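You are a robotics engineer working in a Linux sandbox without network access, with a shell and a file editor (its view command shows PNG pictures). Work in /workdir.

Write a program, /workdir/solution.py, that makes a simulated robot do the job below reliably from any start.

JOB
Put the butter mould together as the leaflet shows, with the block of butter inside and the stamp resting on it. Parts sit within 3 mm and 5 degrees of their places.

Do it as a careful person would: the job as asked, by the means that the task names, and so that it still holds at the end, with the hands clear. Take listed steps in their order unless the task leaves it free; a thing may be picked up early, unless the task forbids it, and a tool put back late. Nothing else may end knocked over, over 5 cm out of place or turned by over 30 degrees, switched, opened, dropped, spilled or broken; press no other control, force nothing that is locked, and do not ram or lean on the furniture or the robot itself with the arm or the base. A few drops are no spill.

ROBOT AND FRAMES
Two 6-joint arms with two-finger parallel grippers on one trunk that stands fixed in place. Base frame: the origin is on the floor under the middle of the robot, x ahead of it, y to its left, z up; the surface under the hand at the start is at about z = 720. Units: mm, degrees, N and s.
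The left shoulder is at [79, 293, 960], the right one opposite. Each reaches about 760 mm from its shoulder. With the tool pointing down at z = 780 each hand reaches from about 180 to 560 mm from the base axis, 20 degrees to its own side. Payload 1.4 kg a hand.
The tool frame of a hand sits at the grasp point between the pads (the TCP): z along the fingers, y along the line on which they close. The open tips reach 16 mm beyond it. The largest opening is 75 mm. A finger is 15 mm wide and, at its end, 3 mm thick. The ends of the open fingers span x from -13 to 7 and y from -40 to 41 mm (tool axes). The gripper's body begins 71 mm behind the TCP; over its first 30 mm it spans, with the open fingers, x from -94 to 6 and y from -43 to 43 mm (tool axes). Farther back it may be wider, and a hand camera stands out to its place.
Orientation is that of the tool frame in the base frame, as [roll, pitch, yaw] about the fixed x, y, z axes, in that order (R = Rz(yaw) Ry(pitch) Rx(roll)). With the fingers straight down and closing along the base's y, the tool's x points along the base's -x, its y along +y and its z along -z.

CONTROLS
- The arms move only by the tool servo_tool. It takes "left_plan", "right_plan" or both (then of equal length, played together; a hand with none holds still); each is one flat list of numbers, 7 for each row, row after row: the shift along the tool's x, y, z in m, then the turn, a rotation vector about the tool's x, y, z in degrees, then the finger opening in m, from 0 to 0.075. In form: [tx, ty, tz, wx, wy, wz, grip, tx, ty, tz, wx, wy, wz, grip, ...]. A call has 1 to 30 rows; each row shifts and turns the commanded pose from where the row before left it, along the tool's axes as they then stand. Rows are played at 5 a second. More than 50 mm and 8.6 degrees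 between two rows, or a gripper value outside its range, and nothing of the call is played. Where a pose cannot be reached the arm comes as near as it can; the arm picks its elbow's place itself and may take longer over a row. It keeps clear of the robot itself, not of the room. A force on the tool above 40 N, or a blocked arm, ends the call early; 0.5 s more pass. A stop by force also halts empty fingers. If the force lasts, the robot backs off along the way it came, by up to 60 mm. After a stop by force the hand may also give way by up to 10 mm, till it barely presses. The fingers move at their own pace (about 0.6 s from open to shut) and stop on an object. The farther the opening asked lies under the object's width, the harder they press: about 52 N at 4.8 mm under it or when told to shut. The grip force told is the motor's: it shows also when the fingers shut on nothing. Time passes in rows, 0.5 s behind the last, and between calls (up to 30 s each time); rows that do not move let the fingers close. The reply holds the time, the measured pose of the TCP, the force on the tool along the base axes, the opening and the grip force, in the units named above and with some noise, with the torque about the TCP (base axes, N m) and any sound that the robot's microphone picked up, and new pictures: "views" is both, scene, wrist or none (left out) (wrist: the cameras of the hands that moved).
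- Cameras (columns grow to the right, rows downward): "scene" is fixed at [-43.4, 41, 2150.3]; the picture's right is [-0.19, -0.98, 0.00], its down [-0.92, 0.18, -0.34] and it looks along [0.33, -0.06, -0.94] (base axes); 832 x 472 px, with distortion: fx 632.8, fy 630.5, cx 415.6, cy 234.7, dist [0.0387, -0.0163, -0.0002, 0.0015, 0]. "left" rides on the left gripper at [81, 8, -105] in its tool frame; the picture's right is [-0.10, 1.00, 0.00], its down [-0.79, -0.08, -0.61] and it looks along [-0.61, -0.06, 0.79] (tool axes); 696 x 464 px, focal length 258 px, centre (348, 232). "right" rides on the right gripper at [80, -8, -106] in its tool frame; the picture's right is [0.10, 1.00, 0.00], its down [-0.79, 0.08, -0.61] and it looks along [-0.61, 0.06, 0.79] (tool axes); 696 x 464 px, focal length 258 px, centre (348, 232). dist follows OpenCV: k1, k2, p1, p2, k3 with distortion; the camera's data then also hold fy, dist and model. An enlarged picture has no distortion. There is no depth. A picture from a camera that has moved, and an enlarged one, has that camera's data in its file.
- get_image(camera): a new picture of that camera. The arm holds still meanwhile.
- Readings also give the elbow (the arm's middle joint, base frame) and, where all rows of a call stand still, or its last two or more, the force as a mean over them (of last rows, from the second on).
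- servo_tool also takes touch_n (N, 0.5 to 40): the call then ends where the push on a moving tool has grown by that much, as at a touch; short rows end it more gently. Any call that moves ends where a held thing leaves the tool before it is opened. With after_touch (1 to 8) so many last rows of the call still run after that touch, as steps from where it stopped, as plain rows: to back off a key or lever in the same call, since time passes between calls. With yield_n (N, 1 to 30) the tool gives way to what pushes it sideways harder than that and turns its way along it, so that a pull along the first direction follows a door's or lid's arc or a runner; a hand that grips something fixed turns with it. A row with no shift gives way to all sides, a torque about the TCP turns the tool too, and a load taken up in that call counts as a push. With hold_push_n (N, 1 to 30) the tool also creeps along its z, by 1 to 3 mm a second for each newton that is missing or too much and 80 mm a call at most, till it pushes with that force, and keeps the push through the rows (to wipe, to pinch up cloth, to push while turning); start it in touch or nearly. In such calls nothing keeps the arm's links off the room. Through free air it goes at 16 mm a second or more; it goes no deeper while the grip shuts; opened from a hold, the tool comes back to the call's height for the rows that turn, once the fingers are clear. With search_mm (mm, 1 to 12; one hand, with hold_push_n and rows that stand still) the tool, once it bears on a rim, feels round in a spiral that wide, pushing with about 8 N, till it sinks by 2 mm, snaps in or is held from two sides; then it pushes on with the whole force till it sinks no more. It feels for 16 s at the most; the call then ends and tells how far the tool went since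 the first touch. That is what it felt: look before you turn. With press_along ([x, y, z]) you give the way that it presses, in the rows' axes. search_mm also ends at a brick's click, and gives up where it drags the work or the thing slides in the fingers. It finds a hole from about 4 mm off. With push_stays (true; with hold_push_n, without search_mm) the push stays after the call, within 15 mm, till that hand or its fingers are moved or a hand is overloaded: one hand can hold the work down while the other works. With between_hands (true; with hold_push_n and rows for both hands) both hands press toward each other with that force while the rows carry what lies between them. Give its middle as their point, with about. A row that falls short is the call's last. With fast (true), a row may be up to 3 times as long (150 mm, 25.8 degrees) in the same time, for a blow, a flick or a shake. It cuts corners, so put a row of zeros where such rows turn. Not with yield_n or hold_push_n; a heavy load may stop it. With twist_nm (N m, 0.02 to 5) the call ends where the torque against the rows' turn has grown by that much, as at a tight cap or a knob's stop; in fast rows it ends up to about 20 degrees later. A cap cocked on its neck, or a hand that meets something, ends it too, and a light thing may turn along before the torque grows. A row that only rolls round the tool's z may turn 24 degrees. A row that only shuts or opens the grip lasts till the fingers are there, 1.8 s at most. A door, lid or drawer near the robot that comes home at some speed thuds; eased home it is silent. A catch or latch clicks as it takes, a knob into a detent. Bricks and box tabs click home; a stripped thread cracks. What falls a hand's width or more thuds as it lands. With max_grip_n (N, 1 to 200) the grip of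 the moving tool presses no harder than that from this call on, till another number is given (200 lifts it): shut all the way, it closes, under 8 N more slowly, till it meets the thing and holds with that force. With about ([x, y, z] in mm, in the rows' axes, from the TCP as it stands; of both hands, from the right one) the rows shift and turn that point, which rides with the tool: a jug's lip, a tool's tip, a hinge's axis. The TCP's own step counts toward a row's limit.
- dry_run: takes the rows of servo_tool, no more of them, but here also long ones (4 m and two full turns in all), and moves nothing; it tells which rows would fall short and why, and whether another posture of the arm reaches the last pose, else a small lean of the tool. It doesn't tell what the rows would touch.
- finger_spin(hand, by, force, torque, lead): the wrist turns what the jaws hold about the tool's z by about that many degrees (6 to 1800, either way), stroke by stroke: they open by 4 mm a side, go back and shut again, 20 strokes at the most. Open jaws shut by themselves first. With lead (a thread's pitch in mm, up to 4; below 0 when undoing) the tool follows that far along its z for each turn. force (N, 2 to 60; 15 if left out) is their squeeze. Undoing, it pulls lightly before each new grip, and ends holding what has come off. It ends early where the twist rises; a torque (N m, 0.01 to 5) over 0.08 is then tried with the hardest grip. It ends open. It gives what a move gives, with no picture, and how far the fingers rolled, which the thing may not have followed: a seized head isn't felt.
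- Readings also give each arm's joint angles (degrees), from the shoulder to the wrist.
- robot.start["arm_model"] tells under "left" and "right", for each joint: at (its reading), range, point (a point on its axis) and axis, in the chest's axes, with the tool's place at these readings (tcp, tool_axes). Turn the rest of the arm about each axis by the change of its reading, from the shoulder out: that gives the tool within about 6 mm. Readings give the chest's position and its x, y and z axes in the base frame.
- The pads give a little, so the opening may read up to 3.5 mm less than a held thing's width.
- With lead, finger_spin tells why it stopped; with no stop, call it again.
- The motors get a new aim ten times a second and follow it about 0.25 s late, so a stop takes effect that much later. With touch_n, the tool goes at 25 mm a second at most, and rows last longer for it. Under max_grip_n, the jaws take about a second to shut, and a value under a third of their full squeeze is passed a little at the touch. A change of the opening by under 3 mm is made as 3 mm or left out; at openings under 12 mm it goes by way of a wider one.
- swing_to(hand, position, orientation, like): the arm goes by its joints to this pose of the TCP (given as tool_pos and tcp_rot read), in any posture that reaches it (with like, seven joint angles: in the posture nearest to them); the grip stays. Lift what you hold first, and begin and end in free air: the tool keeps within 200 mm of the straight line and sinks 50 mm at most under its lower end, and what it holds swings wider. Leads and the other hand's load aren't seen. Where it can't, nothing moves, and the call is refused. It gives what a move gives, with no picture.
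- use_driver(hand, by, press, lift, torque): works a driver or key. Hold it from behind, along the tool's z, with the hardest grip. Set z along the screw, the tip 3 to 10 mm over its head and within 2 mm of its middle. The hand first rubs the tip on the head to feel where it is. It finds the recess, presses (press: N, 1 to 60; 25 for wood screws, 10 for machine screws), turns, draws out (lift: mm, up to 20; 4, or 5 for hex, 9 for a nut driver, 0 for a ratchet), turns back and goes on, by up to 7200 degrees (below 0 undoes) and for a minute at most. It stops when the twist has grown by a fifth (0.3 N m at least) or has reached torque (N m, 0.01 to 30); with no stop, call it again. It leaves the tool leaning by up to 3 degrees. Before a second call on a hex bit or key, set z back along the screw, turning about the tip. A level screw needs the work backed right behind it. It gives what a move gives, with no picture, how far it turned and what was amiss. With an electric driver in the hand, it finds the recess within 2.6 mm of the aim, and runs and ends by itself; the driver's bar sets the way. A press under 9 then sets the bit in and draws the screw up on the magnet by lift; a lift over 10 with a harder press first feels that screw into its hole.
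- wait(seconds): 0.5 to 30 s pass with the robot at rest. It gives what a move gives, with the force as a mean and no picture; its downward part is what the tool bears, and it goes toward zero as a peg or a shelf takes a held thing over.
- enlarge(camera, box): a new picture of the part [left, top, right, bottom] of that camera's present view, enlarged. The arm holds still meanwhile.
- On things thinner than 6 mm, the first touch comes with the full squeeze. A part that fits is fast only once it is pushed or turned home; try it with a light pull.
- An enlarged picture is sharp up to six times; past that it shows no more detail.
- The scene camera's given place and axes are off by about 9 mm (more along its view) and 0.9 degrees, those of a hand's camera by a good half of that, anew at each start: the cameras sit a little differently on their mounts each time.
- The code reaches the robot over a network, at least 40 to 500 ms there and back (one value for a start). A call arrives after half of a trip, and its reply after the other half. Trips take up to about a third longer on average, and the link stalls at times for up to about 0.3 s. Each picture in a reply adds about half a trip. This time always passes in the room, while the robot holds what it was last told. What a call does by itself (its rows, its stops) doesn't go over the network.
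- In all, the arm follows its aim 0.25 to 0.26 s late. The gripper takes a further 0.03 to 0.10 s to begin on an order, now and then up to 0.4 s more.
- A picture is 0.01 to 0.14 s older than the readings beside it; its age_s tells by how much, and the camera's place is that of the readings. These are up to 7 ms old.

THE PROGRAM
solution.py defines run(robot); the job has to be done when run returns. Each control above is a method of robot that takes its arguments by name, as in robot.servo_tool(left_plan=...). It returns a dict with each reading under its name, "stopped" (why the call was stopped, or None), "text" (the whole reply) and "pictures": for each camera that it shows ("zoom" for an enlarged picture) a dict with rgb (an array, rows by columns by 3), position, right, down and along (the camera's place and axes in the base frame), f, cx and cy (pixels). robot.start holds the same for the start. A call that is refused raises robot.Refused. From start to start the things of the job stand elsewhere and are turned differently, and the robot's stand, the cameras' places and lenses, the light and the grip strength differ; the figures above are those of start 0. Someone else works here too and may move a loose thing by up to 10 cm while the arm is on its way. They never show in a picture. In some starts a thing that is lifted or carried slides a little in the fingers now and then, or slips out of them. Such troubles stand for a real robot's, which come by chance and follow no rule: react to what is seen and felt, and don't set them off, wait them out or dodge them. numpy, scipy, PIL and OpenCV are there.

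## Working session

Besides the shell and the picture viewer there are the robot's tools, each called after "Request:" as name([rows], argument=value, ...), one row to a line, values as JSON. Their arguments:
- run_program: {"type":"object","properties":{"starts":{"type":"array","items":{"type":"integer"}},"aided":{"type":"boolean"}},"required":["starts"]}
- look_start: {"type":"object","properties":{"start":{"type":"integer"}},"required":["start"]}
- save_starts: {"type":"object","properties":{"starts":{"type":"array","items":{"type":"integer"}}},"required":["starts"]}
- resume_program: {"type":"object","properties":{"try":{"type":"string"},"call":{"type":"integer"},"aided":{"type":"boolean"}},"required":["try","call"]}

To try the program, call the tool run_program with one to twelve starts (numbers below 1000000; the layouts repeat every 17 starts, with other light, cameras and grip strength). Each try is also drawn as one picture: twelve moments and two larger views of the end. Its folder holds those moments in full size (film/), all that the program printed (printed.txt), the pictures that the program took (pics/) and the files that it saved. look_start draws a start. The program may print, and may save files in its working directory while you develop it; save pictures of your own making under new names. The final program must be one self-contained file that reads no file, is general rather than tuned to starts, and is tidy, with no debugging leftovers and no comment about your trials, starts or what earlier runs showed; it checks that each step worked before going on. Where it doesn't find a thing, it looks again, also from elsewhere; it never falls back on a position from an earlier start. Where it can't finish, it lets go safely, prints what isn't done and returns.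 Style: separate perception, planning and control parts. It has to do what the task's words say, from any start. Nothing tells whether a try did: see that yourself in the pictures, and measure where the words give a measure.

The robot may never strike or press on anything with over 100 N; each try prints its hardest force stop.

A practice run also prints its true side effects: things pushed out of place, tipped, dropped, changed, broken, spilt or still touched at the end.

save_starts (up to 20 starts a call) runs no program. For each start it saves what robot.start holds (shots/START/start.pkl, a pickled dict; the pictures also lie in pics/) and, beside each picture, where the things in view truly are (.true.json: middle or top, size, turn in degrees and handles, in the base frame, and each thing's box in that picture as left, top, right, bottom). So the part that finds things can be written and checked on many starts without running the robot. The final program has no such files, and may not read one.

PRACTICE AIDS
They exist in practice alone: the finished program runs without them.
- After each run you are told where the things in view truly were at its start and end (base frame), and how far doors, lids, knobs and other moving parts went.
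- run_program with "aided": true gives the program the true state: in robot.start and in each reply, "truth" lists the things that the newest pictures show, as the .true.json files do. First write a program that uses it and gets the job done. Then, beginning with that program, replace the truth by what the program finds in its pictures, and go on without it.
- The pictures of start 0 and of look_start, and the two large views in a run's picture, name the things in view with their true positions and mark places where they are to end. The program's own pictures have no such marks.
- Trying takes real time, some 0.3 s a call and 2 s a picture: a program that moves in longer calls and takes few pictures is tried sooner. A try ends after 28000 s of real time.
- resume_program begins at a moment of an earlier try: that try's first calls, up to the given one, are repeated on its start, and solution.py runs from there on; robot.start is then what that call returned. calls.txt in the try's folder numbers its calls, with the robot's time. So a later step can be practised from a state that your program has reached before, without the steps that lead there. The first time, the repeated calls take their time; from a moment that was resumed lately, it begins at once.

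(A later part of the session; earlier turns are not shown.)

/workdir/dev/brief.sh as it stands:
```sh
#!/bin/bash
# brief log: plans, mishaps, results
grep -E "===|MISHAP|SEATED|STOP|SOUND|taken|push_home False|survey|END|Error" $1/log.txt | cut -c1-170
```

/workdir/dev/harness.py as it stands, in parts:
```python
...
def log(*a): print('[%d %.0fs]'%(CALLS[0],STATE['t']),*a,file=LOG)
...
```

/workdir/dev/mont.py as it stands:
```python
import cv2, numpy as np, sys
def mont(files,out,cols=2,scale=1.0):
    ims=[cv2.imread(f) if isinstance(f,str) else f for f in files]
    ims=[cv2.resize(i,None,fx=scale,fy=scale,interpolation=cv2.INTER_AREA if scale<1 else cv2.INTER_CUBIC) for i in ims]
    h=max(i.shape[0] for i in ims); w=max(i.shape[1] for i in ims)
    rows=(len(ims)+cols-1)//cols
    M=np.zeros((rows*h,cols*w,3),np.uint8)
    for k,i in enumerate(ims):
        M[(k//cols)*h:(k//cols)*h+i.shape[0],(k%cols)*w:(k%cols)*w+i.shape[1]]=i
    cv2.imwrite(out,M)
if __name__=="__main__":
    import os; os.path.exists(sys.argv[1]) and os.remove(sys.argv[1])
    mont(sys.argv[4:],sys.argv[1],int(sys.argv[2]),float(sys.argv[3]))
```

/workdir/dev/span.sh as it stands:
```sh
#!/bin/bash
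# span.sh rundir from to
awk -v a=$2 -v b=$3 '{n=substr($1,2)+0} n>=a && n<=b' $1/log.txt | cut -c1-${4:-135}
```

View /tmp/m.jpg

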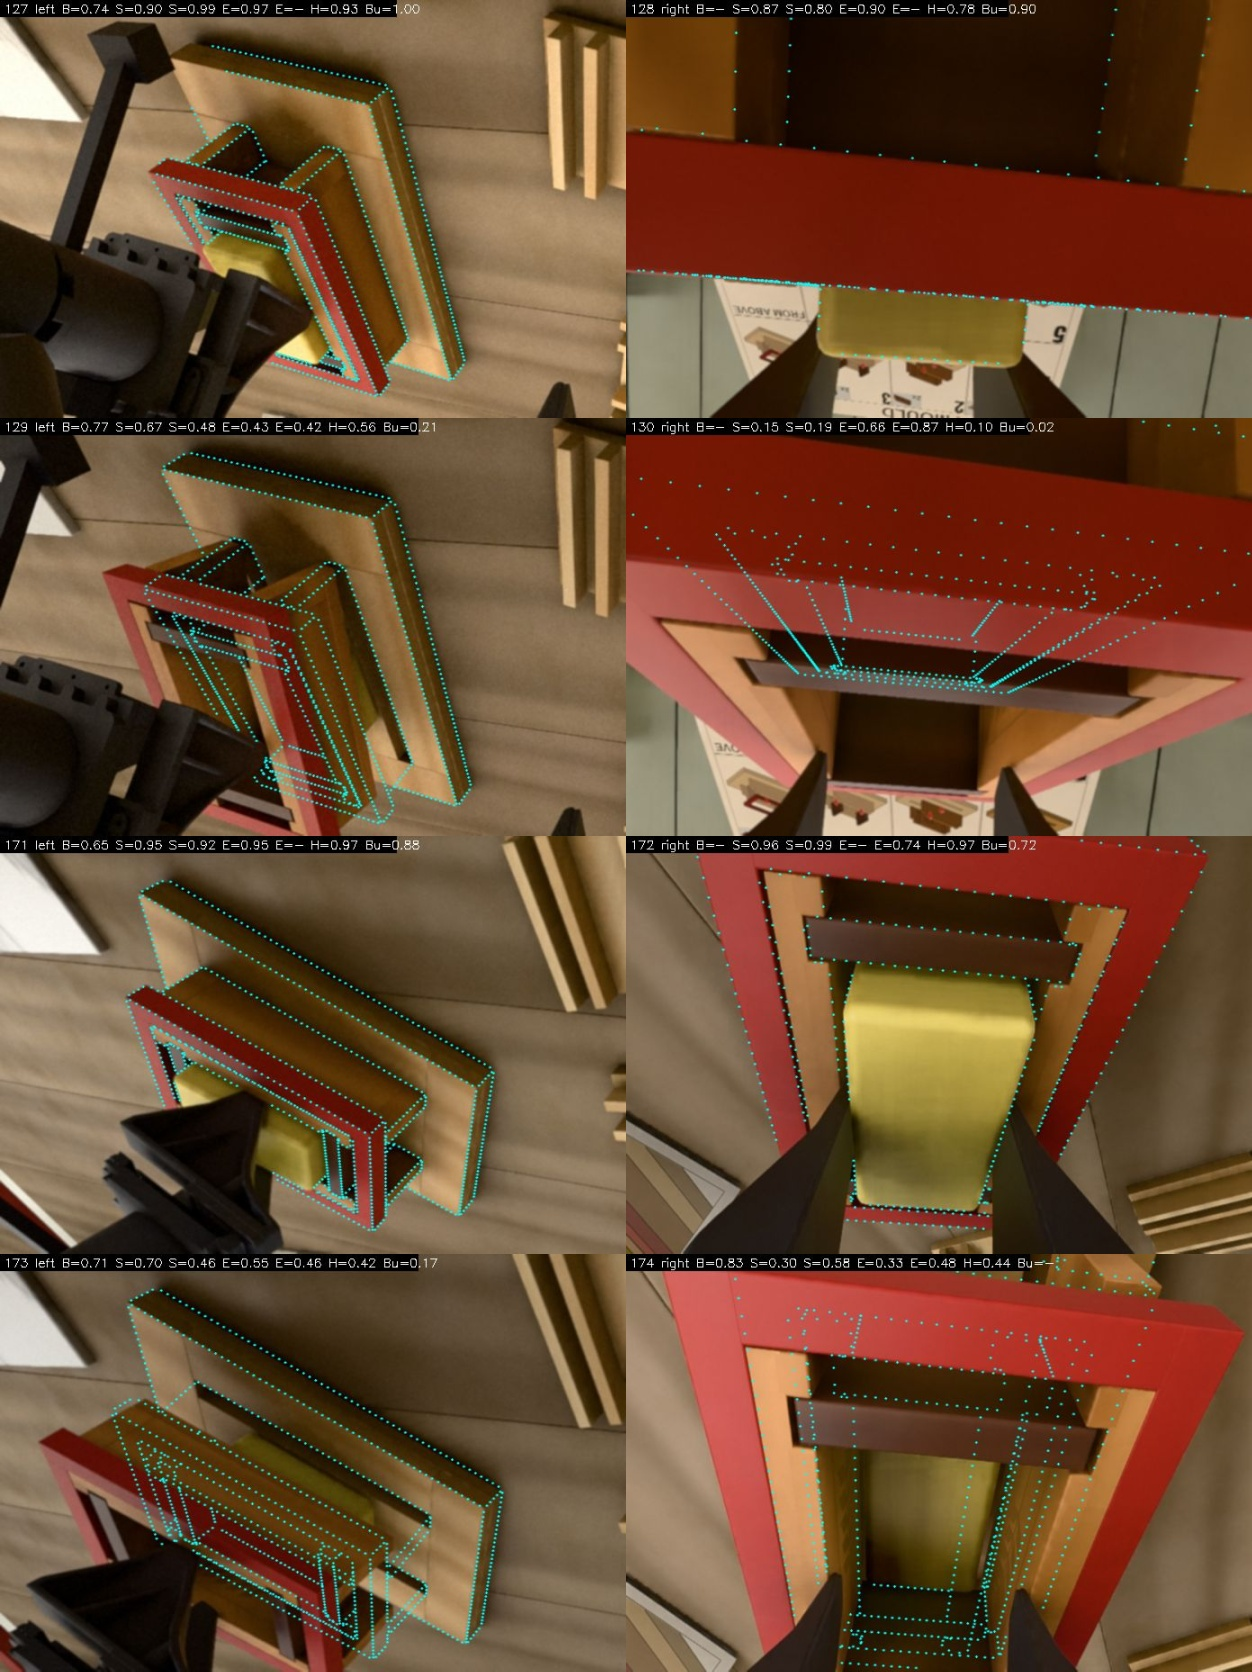

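```bash
cd /workdir && dev/span.sh runs/022_start7 121 291 150 | grep -E "REL|>" | grep -v "look" | sed 's/base.*//' | cut -d']' -f2- | tr -s ' ' | paste -sd' ' | sed 's/> _land/\n LAND/g; s/> _feel_along/|/g; s/REL//g' | tr -s ' '; echo; dev/span.sh runs/022_start10 98 206 150 | grep -E "REL|>" | grep -v "look" | sed 's/base.*//' | cut -d']' -f2- | tr -s ' ' | paste -sd' ' | sed 's/> _land/\n LAND/g; s/> _feel_along/|/g; s/REL//g' | tr -s ' '; dev/span.sh runs/022_start7 133 153 130
```

```text
 > deliver [ 2.8 -3.6 93. -0.2 -0.6 -0.5] 
 LAND [-3. 5.2 75.3 11.9 8.2 -1.3] [-1. 3.8 64.2 12.2 7.9 -0.8] | [ 6.4 -1. 41.6 0.9 -0.5 0.8] | [ 3.3 -0.8 13.7 0.5 -0.6 0.4] | [ 2.2 -0.7 7.4 -0.1 0.1 0.4] | [ 2.3 -0.7 6.7 -0.1 0.1 0.5] | [ 2.5 -0.7 5. -0.2 -0.5 0.1] | [ 3.1 -0.8 4.1 -0.1 -1.2 0.8] > push_home False [ 3.8 -0.1 83.3 -0. -0.8 0.4] 
 LAND [ -1.8 -2.2 75.8 -12. 8.3 0.9] [ -1.7 -2.3 61.3 -11.9 7.9 0.7] | [15.6 19.3 44.4 3.9 -2.8 0.4] | [14.7 19.2 43.6 3.2 -4.3 -0.1] | [13.9 18.7 43.2 3. -4.4 0.1] | [12.9 19.4 42.4 3.3 -3.3 1. ] > push_home False [13. 18.1 83.7 3.2 -3.2 0.5] 
 LAND [ 1. -4.4 74.8 -12.1 -7.5 -0.9] [ 2.1 -2.8 62. -11.6 -7.9 -0.8] | [ 1.4 0.8 43.2 0.1 -1.2 -0.5] | [-1.4 0.9 15.7 0.1 -0. -0.3] | [-2.6 1. 7.3 -0. 0.3 -0.2] | [-2.4 0.9 6.8 0. 0.2 -0.2] | [-2.6 0.9 4.9 0.3 0.1 -0.2] | [-2.6 0.7 4.3 0.3 0. -0.1] > push_home False [-1.7 0.8 80.1 0.6 -0.7 -0.2] 
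 LAND [ 1.8 1.2 71.2 11.8 -8. 0.9] [ 3.6 3.2 62.3 12.2 -8.3 1. ] [ 1.9 3.5 63.2 12. -7.9 0.8] | [ 1.6 0.8 43.9 -0.1 -0.5 -0.2] | [-1.3 1. 16.8 0.5 0.3 -0. ] | [-2.1 0.4 7. -0.1 -0.2 -0. ] | [-2.4 0.4 6.8 0.1 0.5 0.1] | [-2.6 0.7 5. 0.5 0.1 0.2] | [-2.5 0.6 4.3 0.3 0. 0.2] > push_home False [-1.9 0.1 78.4 0.4 -0.9 -0. ] 
 LAND [ 1.3 -4.6 75.3 -12.3 7.7 1.5] [ -1.2 -3.5 64.3 -12. 8. 0.9] | [ 4.7 0.6 40.6 0.5 -0.6 -0.4] | [ 2.7 -0.1 12.5 0.3 -0.5 0.2] | [ 1. 0.1 0.1 -0. -0.5 0.3] > push_home True > let_go > _check_seated [ 0.2 0.2 -0.1 -0. -0. 0.1] 

 > deliver [-1.9 -6. 91.6 0.1 0.2 0.1] 
 LAND [ -1.4 -1.1 72.3 -12.1 8. 0.6] [ -3.6 -1. 60.4 -11.9 8.3 0.1] [ -0. -3.4 64.3 -12.3 7.7 0.9] [ -1.9 -3.6 64. -11.8 8. 0.8] | [ 6.4 -1.3 37.3 -0.9 -1.9 -0.3] | [ 3.2 -1. 11.4 -0.6 -1.1 -0.1] | [-0.7 1.1 4. 1.7 0.6 -0.1] | [ 3. -0. 5.7 -0.4 -1.2 0. ] | [ 3.2 -0.2 4.2 -0.8 -0.8 0.2] | [ 3. -0.9 3.3 -0.6 -0.1 -0.5] > push_home False [ 3.8 0.2 81.1 0.5 -0.1 -0.5] 
 LAND [-3. 5.1 77. 11.8 8.5 -1.3] [-1.8 2.5 63.7 12. 8. -1.1] | [ 8. -19.8 41.9 -3.1 -1.3 -0.2] | [ 7.9 -20. 42. -3.3 -2.1 0.1] | [ 8.2 -19.8 42.4 -3.4 -1.2 -0.4] | [ 9.1 -20.1 43.8 -3.2 -1. 0.1] > push_home False [ 8.2 -16.8 78.3 -2.5 -0.8 0.1] 
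 LAND [-0.5 3.2 78.9 12. 7.9 -1. ] [-2. 3.4 63.7 12.1 7.8 -1. ] | [ 6.9 -2.6 34.9 -0.7 -2.1 0.2] | [ 3. -2.6 7.8 -0.8 -0.6 0.2] | [ 3. -2.6 6. -0.8 -0.6 0.4] | [ 0.7 -1.1 0.1 -0.5 0.2 -0.5] > push_home True > let_go > _check_seated [-0. 0. -0. -0. -0. -0.3] 
[135 253s]    look 59 r B=0.86 S=1.00 S=0.99 E=0.97 B(6,1,-0) E<-0,-1,1>
[136 253s]    look 60 l B=1.00 S=0.89 S=0.99 E=0.88 B(6,1,-0) E<0,-0,1>
[136 253s]   REL [ 6.4 -1.  41.6  0.9 -0.5  0.8] base [474.1  65.3] -171.8
[136 253s]  > _feel_along
[138 257s]    look 61 r B=0.86 S=0.94 S=1.00 E=0.89 B(6,1,-0) E<0,1,1>
[139 257s]    look 62 l B=0.78 S=0.76 S=0.97 E=0.85 B(6,1,-0) E<0,1,1>
[139 257s]   REL [ 3.3 -0.8 13.7  0.5 -0.6  0.4] base [473.5  65. ] -171.7
[139 257s]  > _feel_along
[141 260s]    look 63 r B=0.87 S=0.96 S=0.99 E=0.93 B(6,1,-0) E<1,-0,0>
[142 260s]    look 64 l B=1.00 S=0.90 S=0.96 E=0.88 B(7,1,-0) E<1,-0,0>
[142 260s]   REL [ 2.2 -0.7  7.4 -0.1  0.1  0.4] base [474.6  64.6] -171.8
[142 260s]  > _feel_along
[144 263s]    look 65 r B=0.87 S=0.94 S=0.99 E=0.98 B(7,1,-0) E<1,0,1>
[145 263s]    look 66 l B=1.00 S=0.94 S=0.98 E=0.89 B(7,1,-0) E<1,0,1>
[145 263s]   REL [ 2.3 -0.7  6.7 -0.1  0.1  0.5] base [474.8  64.6] -171.9
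[145 263s]  > _feel_along
[148 273s]    look 67 r B=0.87 S=0.94 S=0.99 E=0.97 B(7,1,-0) E<1,0,1>
[149 273s]    look 68 l B=1.00 S=0.93 S=0.98 E=0.84 B(6,1,-0) E<1,-0,1>
[149 273s]   REL [ 2.5 -0.7  5.  -0.2 -0.5  0.1] base [474.5  64.7] -171.8
[149 273s]  > _feel_along
[152 284s]    look 69 r B=0.88 S=0.87 S=1.00 E=0.80 B(7,1,-0) E<1,0,0>
[153 284s]    look 70 l B=1.00 S=0.83 S=0.98 E=0.82 B(6,2,-0) E<1,0,0>
[153 284s]   REL [ 3.1 -0.8  4.1 -0.1 -1.2  0.8] base [474.   65.5] -171.8
[153 284s]  > push_home False
```

```bash
cd /workdir && python3 dev/mont.py /tmp/m.jpg 2 1.0 runs/022_start7/ov_0{57,58,59,60,63,64}.jpg
```

```text
(no output)
```

View /tmp/m.jpg

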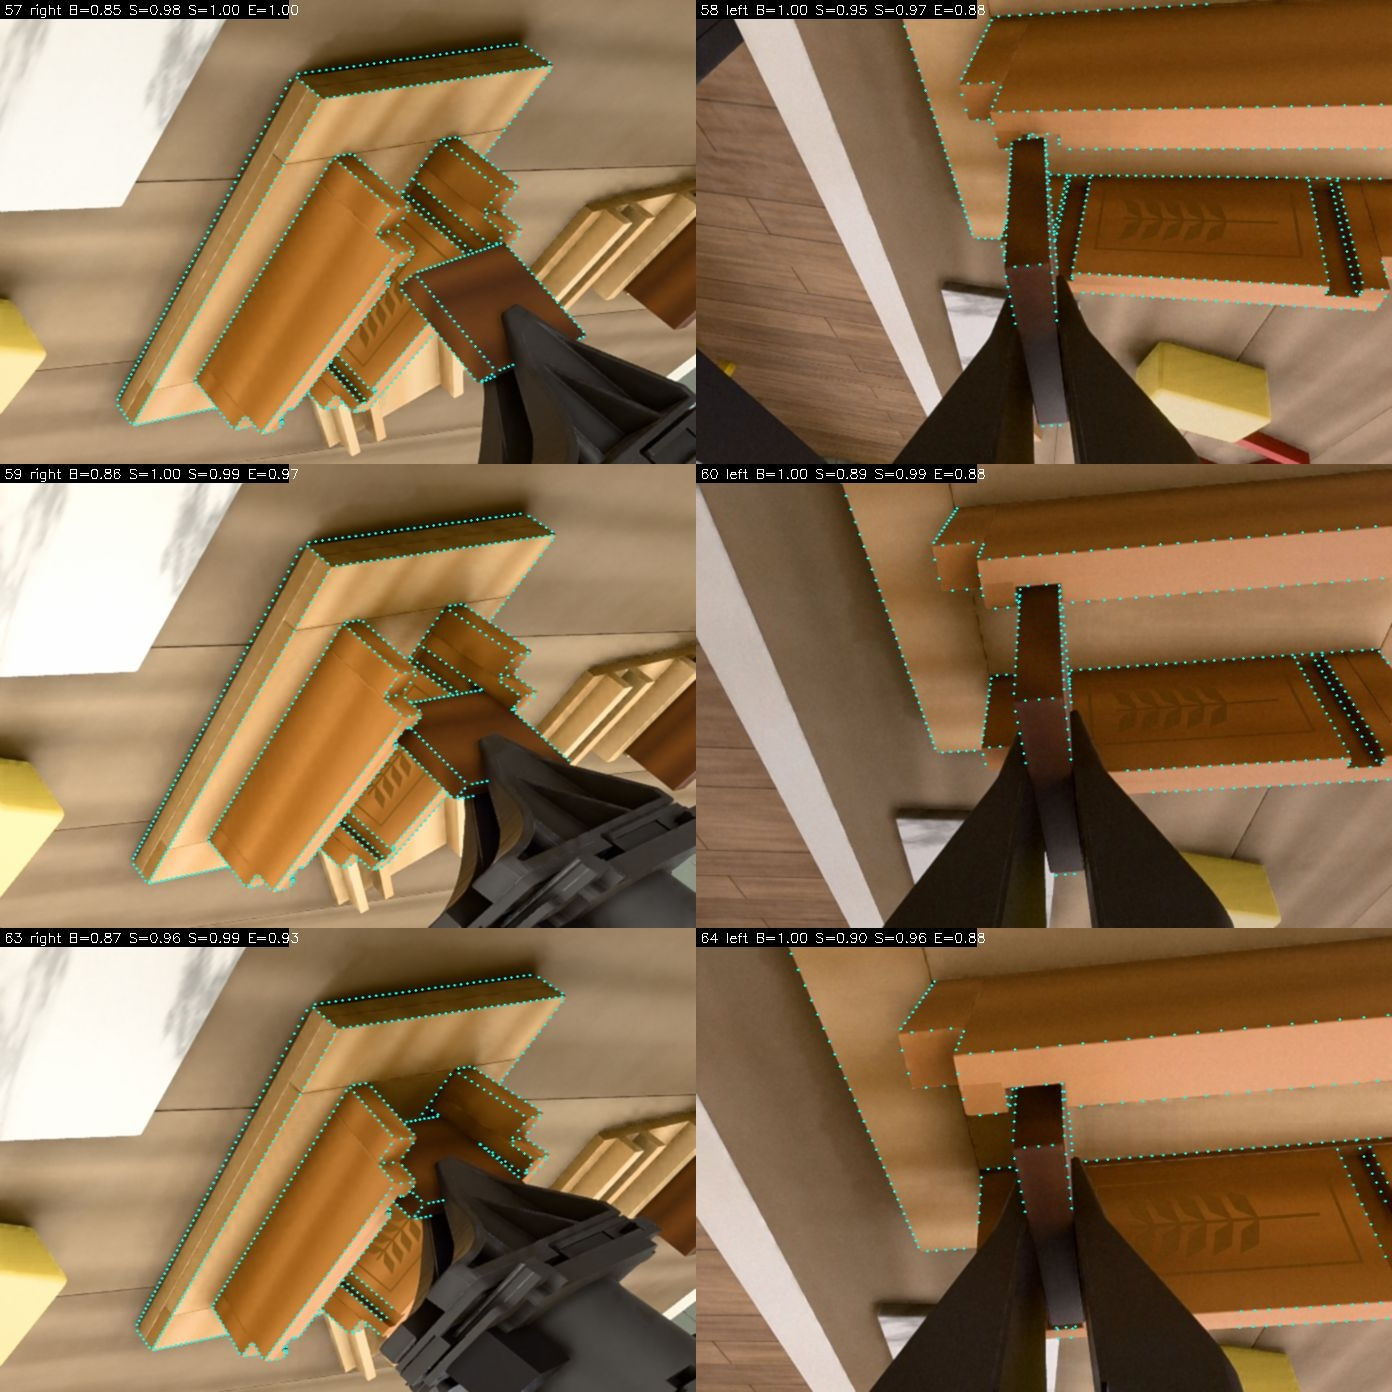

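```bash
cd /workdir && cat > dev/attempts.py <<'EOF'
import sys,re,collections
kind=sys.argv[1]; S=collections.defaultdict(lambda:[0,0])
for d in sys.argv[2:]:
    cur=None; rows=[]; row=None
    for l in open(d+'/log.txt'):
        m=re.search(r'=== (PLAN|ONWARD) (.*?) (left|right)',l)
        if m: cur=m.group(2); side=m.group(3)[0]
        if '> _land' in l: row=[d.split('/')[-1][:3]+'/'+d.split('start')[-1],l.split()[0][1:],side,None,[]]; S[cur][0]+=1; felt=False
        if '_feel_along' in l: felt=True
        m=re.search(r'REL \[(.*?)\]',l)
        if m and row:
            v=[float(x) for x in m.group(1).split()]
            if felt: row[4].append(v)
            else: row[3]=v
        if row and ('push_home' in l or 'MISHAP' in l or '> let_go' in l):
            ok='True' in l or 'let_go' in l; S[cur][1]+=ok
            f=lambda v:'(%.1f %.1f %.1f y%.1f)'%(v[0],v[1],v[2],v[5])
            if kind in cur and row[3]: print(*row[:3],'OK ' if ok else 'BAD','r%+.0f p%+.0f'%tuple(row[3][3:5]),f(row[3]),'>',*[f(v) for v in row[4][:3]],len(row[4]))
            row=None
print(dict(S))
EOF
ls runs | tail -22 | tr '\n' ' '; echo; python3 dev/attempts.py "end" runs/022_*; python3 dev/attempts.py "end" runs/019_* runs/018_*
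```

```text
015_start3 015_start5 015_start6 015_start9 016_start2 017_start2 018_start2 019_start0 020_start2 021_start0 021_start17 021_start34 021_start51 021_start68 022_start0 022_start10 022_start2 022_start3 022_start4 022_start7 022_start8 022_start9 
022/0 96 l BAD r-12 p+8 (-2.0 -3.3 64.0 y0.6) > (2.9 0.7 39.1 y-0.4) (3.7 0.5 10.1 y-0.1) (5.8 0.6 7.3 y-0.1) 5
022/0 137 l OK  r-12 p-8 (1.7 -3.7 61.4 y-0.7) > (-0.6 0.6 45.4 y-0.4) (0.7 1.1 15.7 y0.0) (-0.6 0.7 0.5 y0.0) 3
022/0 173 l BAD r-12 p+8 (-0.2 -3.2 64.3 y1.0) > (7.8 0.4 38.7 y-0.0) (3.9 -0.5 10.0 y0.5) (4.2 -0.9 6.6 y0.7) 6
022/0 208 l OK  r-12 p-8 (1.2 -2.0 65.6 y-1.2) > (-0.3 0.7 39.9 y-1.0) (0.1 0.7 10.8 y0.1) (0.4 0.7 0.6 y-0.1) 3
022/10 101 l BAD r-12 p+8 (-1.9 -3.6 64.0 y0.8) > (6.4 -1.3 37.3 y-0.3) (3.2 -1.0 11.4 y-0.1) (-0.7 1.1 4.0 y-0.1) 6
022/10 157 l BAD r+12 p+8 (-1.8 2.5 63.7 y-1.1) > (8.0 -19.8 41.9 y-0.2) (7.9 -20.0 42.0 y0.1) (8.2 -19.8 42.4 y-0.4) 4
022/10 181 l OK  r+12 p+8 (-2.0 3.4 63.7 y-1.0) > (6.9 -2.6 34.9 y0.2) (3.0 -2.6 7.8 y0.2) (3.0 -2.6 6.0 y0.4) 4
022/10 221 l OK  r-12 p+8 (-1.8 -2.2 61.3 y0.7) > (3.8 0.1 35.2 y-0.8) (1.7 -0.1 8.0 y0.2) (0.5 -0.3 0.4 y0.1) 3
022/2 190 r BAD r+12 p-8 (1.6 3.5 64.2 y0.8) > (-6.7 -1.3 33.7 y-0.2) (-1.6 -1.3 8.2 y0.2) (-1.9 -1.1 6.2 y0.1) 5
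022/2 218 r BAD r-12 p-8 (2.2 -3.2 65.4 y-1.2) > (-11.7 -1.2 37.2 y-0.1) (-3.9 -0.3 9.4 y0.6) (-2.6 -0.9 4.9 y0.3) 5
022/2 271 r BAD r-12 p-8 (1.1 -2.8 64.3 y-0.6) > (-8.7 -1.1 38.5 y0.3) (-2.6 -0.8 11.2 y-0.1) (0.7 -0.5 0.0 y0.3) 3
022/2 315 r BAD r+12 p-8 (3.1 2.4 62.3 y1.3) > (-6.6 -1.2 36.2 y-0.2) (-1.8 -1.2 7.9 y-0.3) (-1.6 -2.1 6.1 y-0.7) 5
022/2 359 r OK  r-12 p-8 (0.5 -3.5 58.6 y-0.7) > (-13.3 -0.1 34.7 y1.4) (-4.4 -1.3 7.1 y-0.5) (-2.6 -0.9 4.7 y-0.1) 4
022/2 404 l OK  r-12 p-8 (1.8 -2.0 62.8 y-0.8) > (-6.8 2.1 33.6 y0.9) (-2.4 1.9 5.9 y1.3) (-1.1 1.3 -0.1 y0.2) 3
022/3 147 l OK  r-12 p+8 (-0.9 -1.6 61.1 y0.7) > (6.1 0.5 40.4 y0.2) (3.3 -0.2 12.8 y0.2) (0.2 0.4 0.4 y-0.1) 3
022/3 192 l OK  r-12 p+8 (-0.2 -3.3 64.5 y0.8) > (8.1 0.5 34.8 y0.3) (2.4 -0.1 13.3 y-0.1) (0.3 0.2 0.2 y-0.4) 3
022/4 104 l OK  r-12 p+8 (-0.7 -2.2 62.2 y0.7) > (5.9 0.5 37.0 y-0.0) (1.1 0.1 7.0 y0.1) (-0.7 0.2 0.1 y0.1) 3
022/4 164 r OK  r+12 p+8 (-1.5 3.8 63.9 y-1.3) > (8.4 -0.8 35.3 y-0.5) (2.9 -0.6 4.0 y-0.0) (1.3 -0.8 -0.2 y-0.1) 3
022/7 124 l BAD r+12 p+8 (-1.0 3.8 64.2 y-0.8) > (6.4 -1.0 41.6 y0.8) (3.3 -0.8 13.7 y0.4) (2.2 -0.7 7.4 y0.4) 6
022/7 156 l BAD r-12 p+8 (-1.7 -2.3 61.3 y0.7) > (15.6 19.3 44.4 y0.4) (14.7 19.2 43.6 y-0.1) (13.9 18.7 43.2 y0.1) 4
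022/7 185 l BAD r-12 p-8 (2.1 -2.8 62.0 y-0.8) > (1.4 0.8 43.2 y-0.5) (-1.4 0.9 15.7 y-0.3) (-2.6 1.0 7.3 y-0.2) 6
022/7 215 l BAD r+12 p-8 (1.9 3.5 63.2 y0.8) > (1.6 0.8 43.9 y-0.2) (-1.3 1.0 16.8 y-0.0) (-2.1 0.4 7.0 y-0.0) 6
022/7 265 l OK  r-12 p+8 (-1.2 -3.5 64.3 y0.9) > (4.7 0.6 40.6 y-0.4) (2.7 -0.1 12.5 y0.2) (1.0 0.1 0.1 y0.3) 3
022/7 306 l OK  r-12 p+8 (-1.4 -4.3 64.1 y1.0) > (7.6 0.6 38.6 y0.3) (1.7 0.2 7.6 y-0.2) (-0.0 0.3 0.1 y-0.2) 3
022/8 149 l OK  r+12 p-8 (1.9 2.5 63.1 y0.9) > (-8.1 -0.6 35.4 y-0.3) (-2.5 -0.3 7.1 y0.3) (1.2 -0.5 0.4 y0.6) 3
022/8 218 r OK  r-12 p-9 (1.4 -2.2 63.0 y-1.0) > (-7.7 1.2 36.3 y-0.0) (-3.0 1.3 8.8 y0.1) (0.3 0.7 -0.2 y0.5) 3
{'side board': [16, 15], 'end board': [26, 14], 'hoop': [8, 7], 'butter': [7, 6], 'stamp': [3, 3]}Traceback (most recent call last):
  File "/workdir/dev/attempts.py", line 5, in <module>
    for l in open(d+'/log.txt'):
             ~~~~^^^^^^^^^^^^^^
FileNotFoundError: [Errno 2] No such file or directory: 'runs/019_start0/log.txt'
```

```bash
cd /workdir && dev/brief.sh runs/022_start9 | cut -c1-150 | head -24; dev/span.sh runs/022_start9 88 125 130 | grep -v grooves | head -40
```

```text
[15 9s]  survey 15 lost []
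[15 9s] === PLAN base right cost 10.9 [-33.   0.  31.   0.   0.   0.] TABLE [421.5 -56. ] [137.5   3.8]
[25 66s]  taken, width 53.6 in hand [ 1.   0.  -1.1  0.  -0.4  0. ]
[31 78s] === PLAN side board left cost 0.3 [  4.   -0.   60.4  15.7  -0.  179.3] SEAT [ 0.  33.5]
[44 105s]  taken, width 11.5 in hand [-0.8  0.1 -0.   0.1  0.1  0.1]
[45 109s] STOP servo_tool stopped in row 17 (left hand): the held thing left the tool; the commanded pose is now the measured one []
[45 109s] MISHAP the side board left the fingers in travel
[52 118s]  survey 29 lost ['side board']
[56 128s]  survey 35 lost ['side board']
[61 140s]  survey 41 lost ['side board']
[67 155s]  survey 48 lost []
[67 155s] === PLAN side board right cost 0.4 [ -4.9   0.   59.6   0.  -20.    0. ] SEAT [ 0.  33.5]
[72 175s] MISHAP the side board lies otherwise than thought in take
[73 179s] === PLAN side board right cost 0.0 [-3.  0. 61.  0.  0.  0.] SEAT [ 0.  33.5]
[78 184s] MISHAP the side board is not where it was in take
[83 194s]  survey 59 lost ['side board']
[87 204s]  survey 65 lost ['side board']
[92 216s]  survey 71 lost ['side board']
[97 230s]  survey 77 lost ['side board']
[102 245s]  survey 83 lost ['side board']
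[107 261s]  survey 89 lost ['side board']
[112 277s]  survey 95 lost ['side board']
[117 292s]  survey 101 lost ['side board']
[122 303s]  survey 107 lost ['side board']
[92 216s]    look 66 s B=0.95 LR=0.99 S=- SR=0.82 E=- E=0.93 H=0.99 Lf=0.90 Bu=0.99 St=0.89 Sl=0.90 B(10,-5,0) Sl(8,-4,-0)
[92 216s]    look 67 l B=0.84 LR=0.77 S=0.93 SR=0.94 E=0.95 E=0.99 H=0.87 Lf=0.80 Bu=0.79 St=0.82 Sl=0.98 B(10,-5,0) Sl(8,-4,-0)
[92 216s]    look 68 r B=0.91 LR=0.79 S=0.99 SR=0.75 E=0.99 E=0.99 H=1.00 Lf=0.94 Bu=1.00 St=0.89 Sl=0.81 B(10,-5,0) Sl(8,-4,-1)
[92 216s]  find side board False   
[92 216s]  survey 71 lost ['side board']
[97 230s]    look 72 s B=0.79 LR=- S=0.89 SR=- E=- E=- H=0.98 Lf=0.91 Bu=1.00 St=0.89 Sl=0.90 B(10,-5,0) Sl(8,-4,-1)
[97 230s]    look 73 l B=0.81 LR=0.78 S=0.98 SR=0.85 E=0.91 E=0.84 H=- Lf=0.98 Bu=0.72 St=1.00 Sl=0.83 B(10,-5,0) Sl(8,-4,-1)
[97 230s]    look 74 r B=0.82 LR=0.81 S=0.95 SR=0.86 E=1.00 E=0.96 H=1.00 Lf=0.91 Bu=0.94 St=0.99 Sl=0.88 B(10,-5,0) Sl(8,-4,-1)
[97 230s]  find side board False   
[97 230s]  survey 77 lost ['side board']
[102 245s]    look 78 s B=0.98 LR=0.75 S=0.89 SR=0.78 E=- E=0.98 H=0.98 Lf=0.90 Bu=0.98 St=0.91 Sl=0.90 B(10,-5,-0) Sl(8,-4,-1)
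[102 245s]    look 79 l B=0.84 LR=0.77 S=0.91 SR=0.94 E=0.91 E=0.98 H=0.85 Lf=0.77 Bu=0.79 St=0.79 Sl=0.99 B(10,-5,-0) Sl(8,-4,-1)
[102 245s]    look 80 r B=0.95 LR=0.74 S=1.00 SR=0.89 E=1.00 E=0.93 H=- Lf=1.00 Bu=1.00 St=- Sl=0.89 B(10,-5,-0) Sl(8,-4,-1)
[102 245s]  find side board False   
[102 245s]  survey 83 lost ['side board']
[107 261s]    look 84 s B=0.75 LR=- S=0.89 SR=- E=- E=- H=0.98 Lf=0.90 Bu=1.00 St=0.90 Sl=0.90 B(10,-5,-0) Sl(8,-4,-1)
[107 261s]    look 85 l B=0.95 LR=0.88 S=0.97 SR=- E=- E=- H=0.95 Lf=0.99 Bu=- St=- Sl=1.00 B(10,-5,-0) Sl(8,-4,-1)
[107 261s]    look 86 r B=0.82 LR=0.80 S=0.96 SR=0.86 E=1.00 E=0.97 H=0.99 Lf=0.92 Bu=0.95 St=0.99 Sl=0.89 B(10,-5,-0) Sl(8,-4,-1)
[107 261s]  find side board False   
[107 261s]  survey 89 lost ['side board']
[112 277s]    look 90 s B=0.99 LR=0.69 S=0.87 SR=0.83 E=- E=0.95 H=0.98 Lf=0.93 Bu=1.00 St=0.91 Sl=0.90 B(10,-5,-0) Sl(8,-4,-1)
[112 277s]    look 91 l B=0.84 LR=0.81 S=0.93 SR=0.94 E=0.98 E=0.95 H=0.85 Lf=0.72 Bu=0.72 St=0.79 Sl=1.00 B(10,-5,-0) Sl(8,-4,-1)
[112 277s]    look 92 r B=0.95 LR=0.75 S=0.97 SR=0.51 E=- E=0.97 H=- Lf=0.79 Bu=- St=- Sl=- B(10,-5,-0) Sl(8,-4,-1)
[112 277s]  find side board False   
[112 277s]  survey 95 lost ['side board']
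[117 292s]    look 96 s B=0.94 LR=- S=0.89 SR=- E=- E=- H=0.98 Lf=0.93 Bu=1.00 St=0.90 Sl=0.90 B(10,-5,-0) Sl(8,-4,-1)
[117 292s]    look 97 l B=0.64 LR=0.77 S=0.96 SR=0.89 E=0.97 E=0.90 H=- Lf=0.71 Bu=- St=- Sl=- B(10,-5,-0) Sl(8,-4,-1)
[117 292s]    look 98 r B=0.81 LR=0.81 S=0.94 SR=0.87 E=1.00 E=0.95 H=1.00 Lf=0.91 Bu=0.91 St=0.99 Sl=0.91 B(10,-5,-0) Sl(8,-4,-1)
[117 292s]  find side board False   
[117 292s]  survey 101 lost ['side board']
[122 303s]    look 102 s B=0.96 LR=- S=- SR=- E=- E=- H=0.99 Lf=0.94 Bu=1.00 St=0.89 Sl=0.90 B(10,-5,-0) Sl(8,-4,-1)
[122 303s]    look 103 l B=0.85 LR=0.75 S=0.93 SR=0.93 E=0.94 E=0.98 H=0.87 Lf=0.72 Bu=0.77 St=0.84 Sl=1.00 B(10,-5,-0) Sl(8,-4,-1
[122 303s]    look 104 r B=0.87 LR=0.99 S=0.97 SR=- E=- E=- H=1.00 Lf=1.00 Bu=1.00 St=0.96 Sl=0.81 B(10,-5,-0) Sl(8,-4,-1)
[122 303s]  find side board False   
[122 303s]  survey 107 lost ['side board']
[122 303s] MISHAP the side board is nowhere to be seen in _advance
[122 303s]  > rise
[122 303s]  > rise
```

View /workdir/runs/022_start9/film.png

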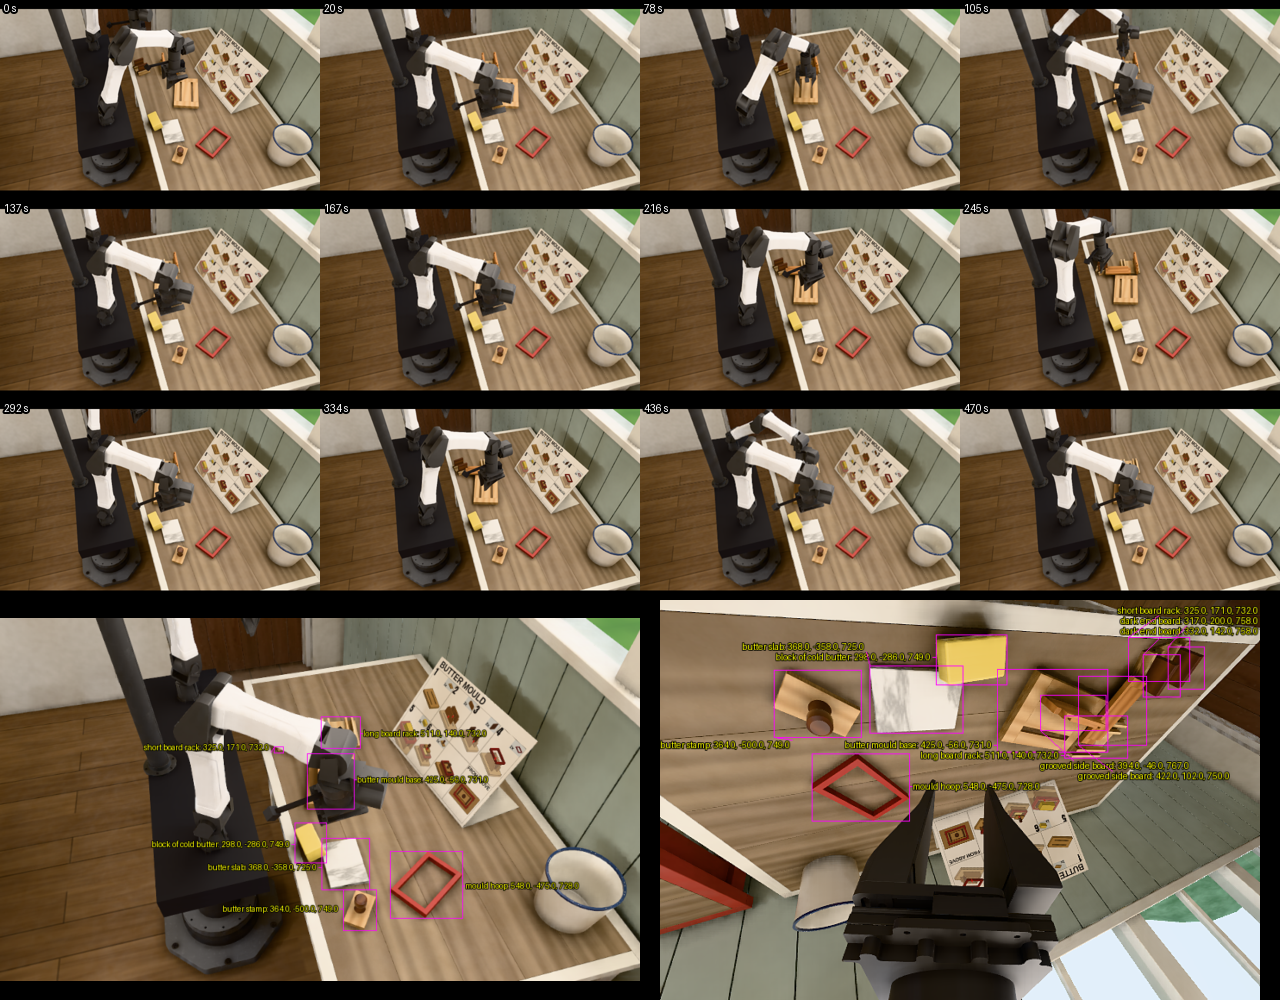

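```bash
cd /workdir && dev/brief.sh runs/022_start4 | cut -c1-130 | sed -n '14,30p'; dev/span.sh runs/022_start10 281 303 120 | grep -v look; cat dev/offline.py; cat dev/all_detect.sh; ls dev; ls runs/022_start9/pics | sed -n '60,80p' | tr '\n' ' '; ls runs/022_start9/state*
```

```text
[220 433s] === PLAN hoop right cost 3.6 [ 73.1   4.   22.4  -7.9  -7.9 -89.8] SEAT [0. 0.]
[234 458s]  taken, width 10.9 in hand [ 0.  -4.3  2.   0.1  0.1  0.2]
[235 461s] STOP servo_tool stopped in row 7 (right hand): the held thing left the tool; the commanded pose is now the measured one
[235 461s] MISHAP the hoop left the fingers in travel
[243 471s]  survey 96 lost []
[243 471s] === PLAN hoop right cost 3.2 [-72.4  -4.   19.3  13.3  -2.4  89. ] SEAT [0. 0.]
[255 495s]  taken, width 12.5 in hand [ 0.2 -1.1  1.4  0.8 -1.  -0.1]
[274 531s]  SEATED hoop
[274 531s] === PLAN butter right cost 3.8 [  4.9  -0.   49.6  31.3  -0.  177.3] SEAT [0. 0.]
[285 554s] MISHAP the fingers did not close on the butter in take
[286 559s] === PLAN butter right cost 5.8 [  4.9  -0.   49.6  31.3  -0.  177.3] SEAT [0. 0.]
[300 579s]  taken, width 45.6 in hand [ 2.  -0.1  2.7 -0.2 -2.   0.1]
[334 638s]  SEATED butter
[334 638s] === PLAN stamp right cost 0.4 [ -4.7  -1.3  52.6   2.6 -19.9  14.8] SEAT [0. 0.]
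[346 660s]  taken, width 28.9 in hand [ 1.4  0.1  2.4 -0.7 -0.2 -0. ]
[365 698s]  SEATED stamp
[365 698s] === PLAN None
[281 546s]   REL [ 0.8 -1.  -0.1  0.2 -0.2  0. ] base [450.3   4.3] 62.3
[281 546s]  SEATED hoop
[281 546s] === PLAN butter left cost 2.1 [ 0.4 -0.5 51.7  3.9 30.   1. ] SEAT [0. 0.]
[302 598s] STOP servo_tool stopped in row 9 (left hand): the held thing left the tool; the commanded pose is now the mea
[302 598s] MISHAP the left arm was stopped: stopped in row 9 (left hand): the held thing left the tool; the commanded po
[302 598s]  > rise
[303 603s] MISHAP the butter left the fingers in rise
[303 603s]  > rise
"""A fake robot that replays the survey pictures."""
import sys,pickle,glob,time; sys.path.insert(0,'/workdir'); sys.path.insert(0,'/workdir/dev')
import numpy as np, cv2
src='\n\n'.join(open(f).read() for f in sorted(glob.glob('/workdir/src/*.py')))
open('/workdir/dev/_lib.py','w').write(src)
from _lib import *
from layouts import LAYOUTS
np.set_printoptions(precision=1,suppress=True,linewidth=200)
class Fake:
    def __init__(s,n):
        s.d=pickle.load(open(glob.glob(f'/workdir/runs/01[23]_start{n}/survey.pkl')[0],'rb')); s.start=s.d['start']; s.zooms=0
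    def get_image(s,camera): return s.d[camera]
    def enlarge(s,camera,box):
        s.zooms+=1
        p=dict(s.d[camera]['pictures'][camera]); rgb=np.ascontiguousarray(p['rgb']); l,t,r,b=box; H,W=rgb.shape[:2]
        if np.any(p.get('dist',0)):
            K=np.array([[p['f'],0,p['cx']-.5],[0,p.get('fy',p['f']),p['cy']-.5],[0,0,1]]); rgb=cv2.undistort(rgb,K,np.array(p['dist'],float))
        k=min(W/(r-l),H/(b-t),1.5); im=cv2.resize(rgb[t:b,l:r],None,fx=k,fy=k,interpolation=cv2.INTER_CUBIC)
        p.update(rgb=im,fy=p.get('fy',p['f'])*k,f=p['f']*k,cx=(p['cx']-l)*k,cy=(p['cy']-t)*k,dist=0)
        return {'pictures':{'zoom':p}}
NAMES={'base':'butter mould base','side board':'grooved side board','end board':'dark end board','hoop':'mould hoop','butter':'block of cold butter','stamp':'butter stamp','slab':'butter slab','long rack':'long board rack','short rack':'short board rack'}
def error(thing,truth):
    c=apply(thing.pose,thing.shape.corners.mean(0)); T=[t for t in truth if t['name']==NAMES.get(thing.name)]
    if not T: return None
    t=min(T,key=lambda t:np.linalg.norm(c[:2]-t['centre'][:2])); dy=90 if thing.kind is END_BOARD else 0
    return np.linalg.norm(c[:2]-t['centre'][:2]),(heading(thing.pose)-t['yaw']-dy+90)%180-90
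def overlay(world,view,things,scale=1):
    im=np.clip(view.image,0,255).astype(np.uint8)[...,::-1].copy()
    if things:
        S=EdgeSamples(world.belief,view,things,world.occluders(view.camera))
        for u in S.pixel: cv2.circle(im,tuple(np.int32(u*16)),8,(255,255,0),-1,cv2.LINE_AA,4)
    return im
def parked(n):
    R=Fake(n); arms={s:Arm(R,s) for s in ('left','right')}; w=World(R,arms)
    cal=[w.calibrate(w.cameras[s]) for s in arms]
    for s,a in arms.items():
        mount=inverse(a.linkage.forward(a.joints))@camera_pose(R.start['pictures'][s])
        a.joints=a.linkage.inverse(camera_pose(R.d[s]['pictures'][s])@inverse(mount)); w.follow_arm(a,False)
    return R,arms,w,cal
cd /workdir/dev; export OMP_NUM_THREADS=1 OPENBLAS_NUM_THREADS=1
timeout 550 python3 t_detect.py 17 18 19 20 21 22 23 24 25 > /tmp/a.txt & sleep 1; timeout 550 python3 t_detect.py 26 27 28 29 30 31 32 33 > /tmp/b.txt; wait; cat /tmp/a.txt /tmp/b.txt
_lib.py
all_detect.sh
all_plan.sh
attempts.py
basic.py
brief.sh
build.py
colours.py
ed.py
fingers.py
fingers2.py
harness.py
kb.py
kin.py
kp.py
lay.png
lay.py
laydraw.py
layouts.py
m1.png
m2.png
meas1.py
measure.py
mont.py
moves.py
offline.py
resume.sh
span.sh
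t8.py
t_cal.py
t_cand.py
t_detect.py
t_ins.py
t_leaf.py
t_leaf2.py
t_plan.py
t_prec.py
t_prec2.py
t_prec3.py
t_survey.py
truth.py
x_fric.py
x_joint.py
x_stiff.py
077_left.png 078_right.json 078_right.png 082_scene.json 082_scene.png 083_left.json 083_left.png 084_right.json 084_right.png 085_zoom.json 085_zoom.png 090_zoom.json 090_zoom.png 091_zoom.json 091_zoom.png 096_zoom.json 096_zoom.png 097_zoom.json 097_zoom.png 098_zoom.json 098_zoom.png runs/022_start9/state_000.pkl
runs/022_start9/state_031.pkl
runs/022_start9/state_045.pkl
runs/022_start9/state_072.pkl
runs/022_start9/state_078.pkl
runs/022_start9/state_122.pkl
runs/022_start9/state_179.pkl
runs/022_start9/state_194.pkl
runs/022_start9/state_195.pkl
```

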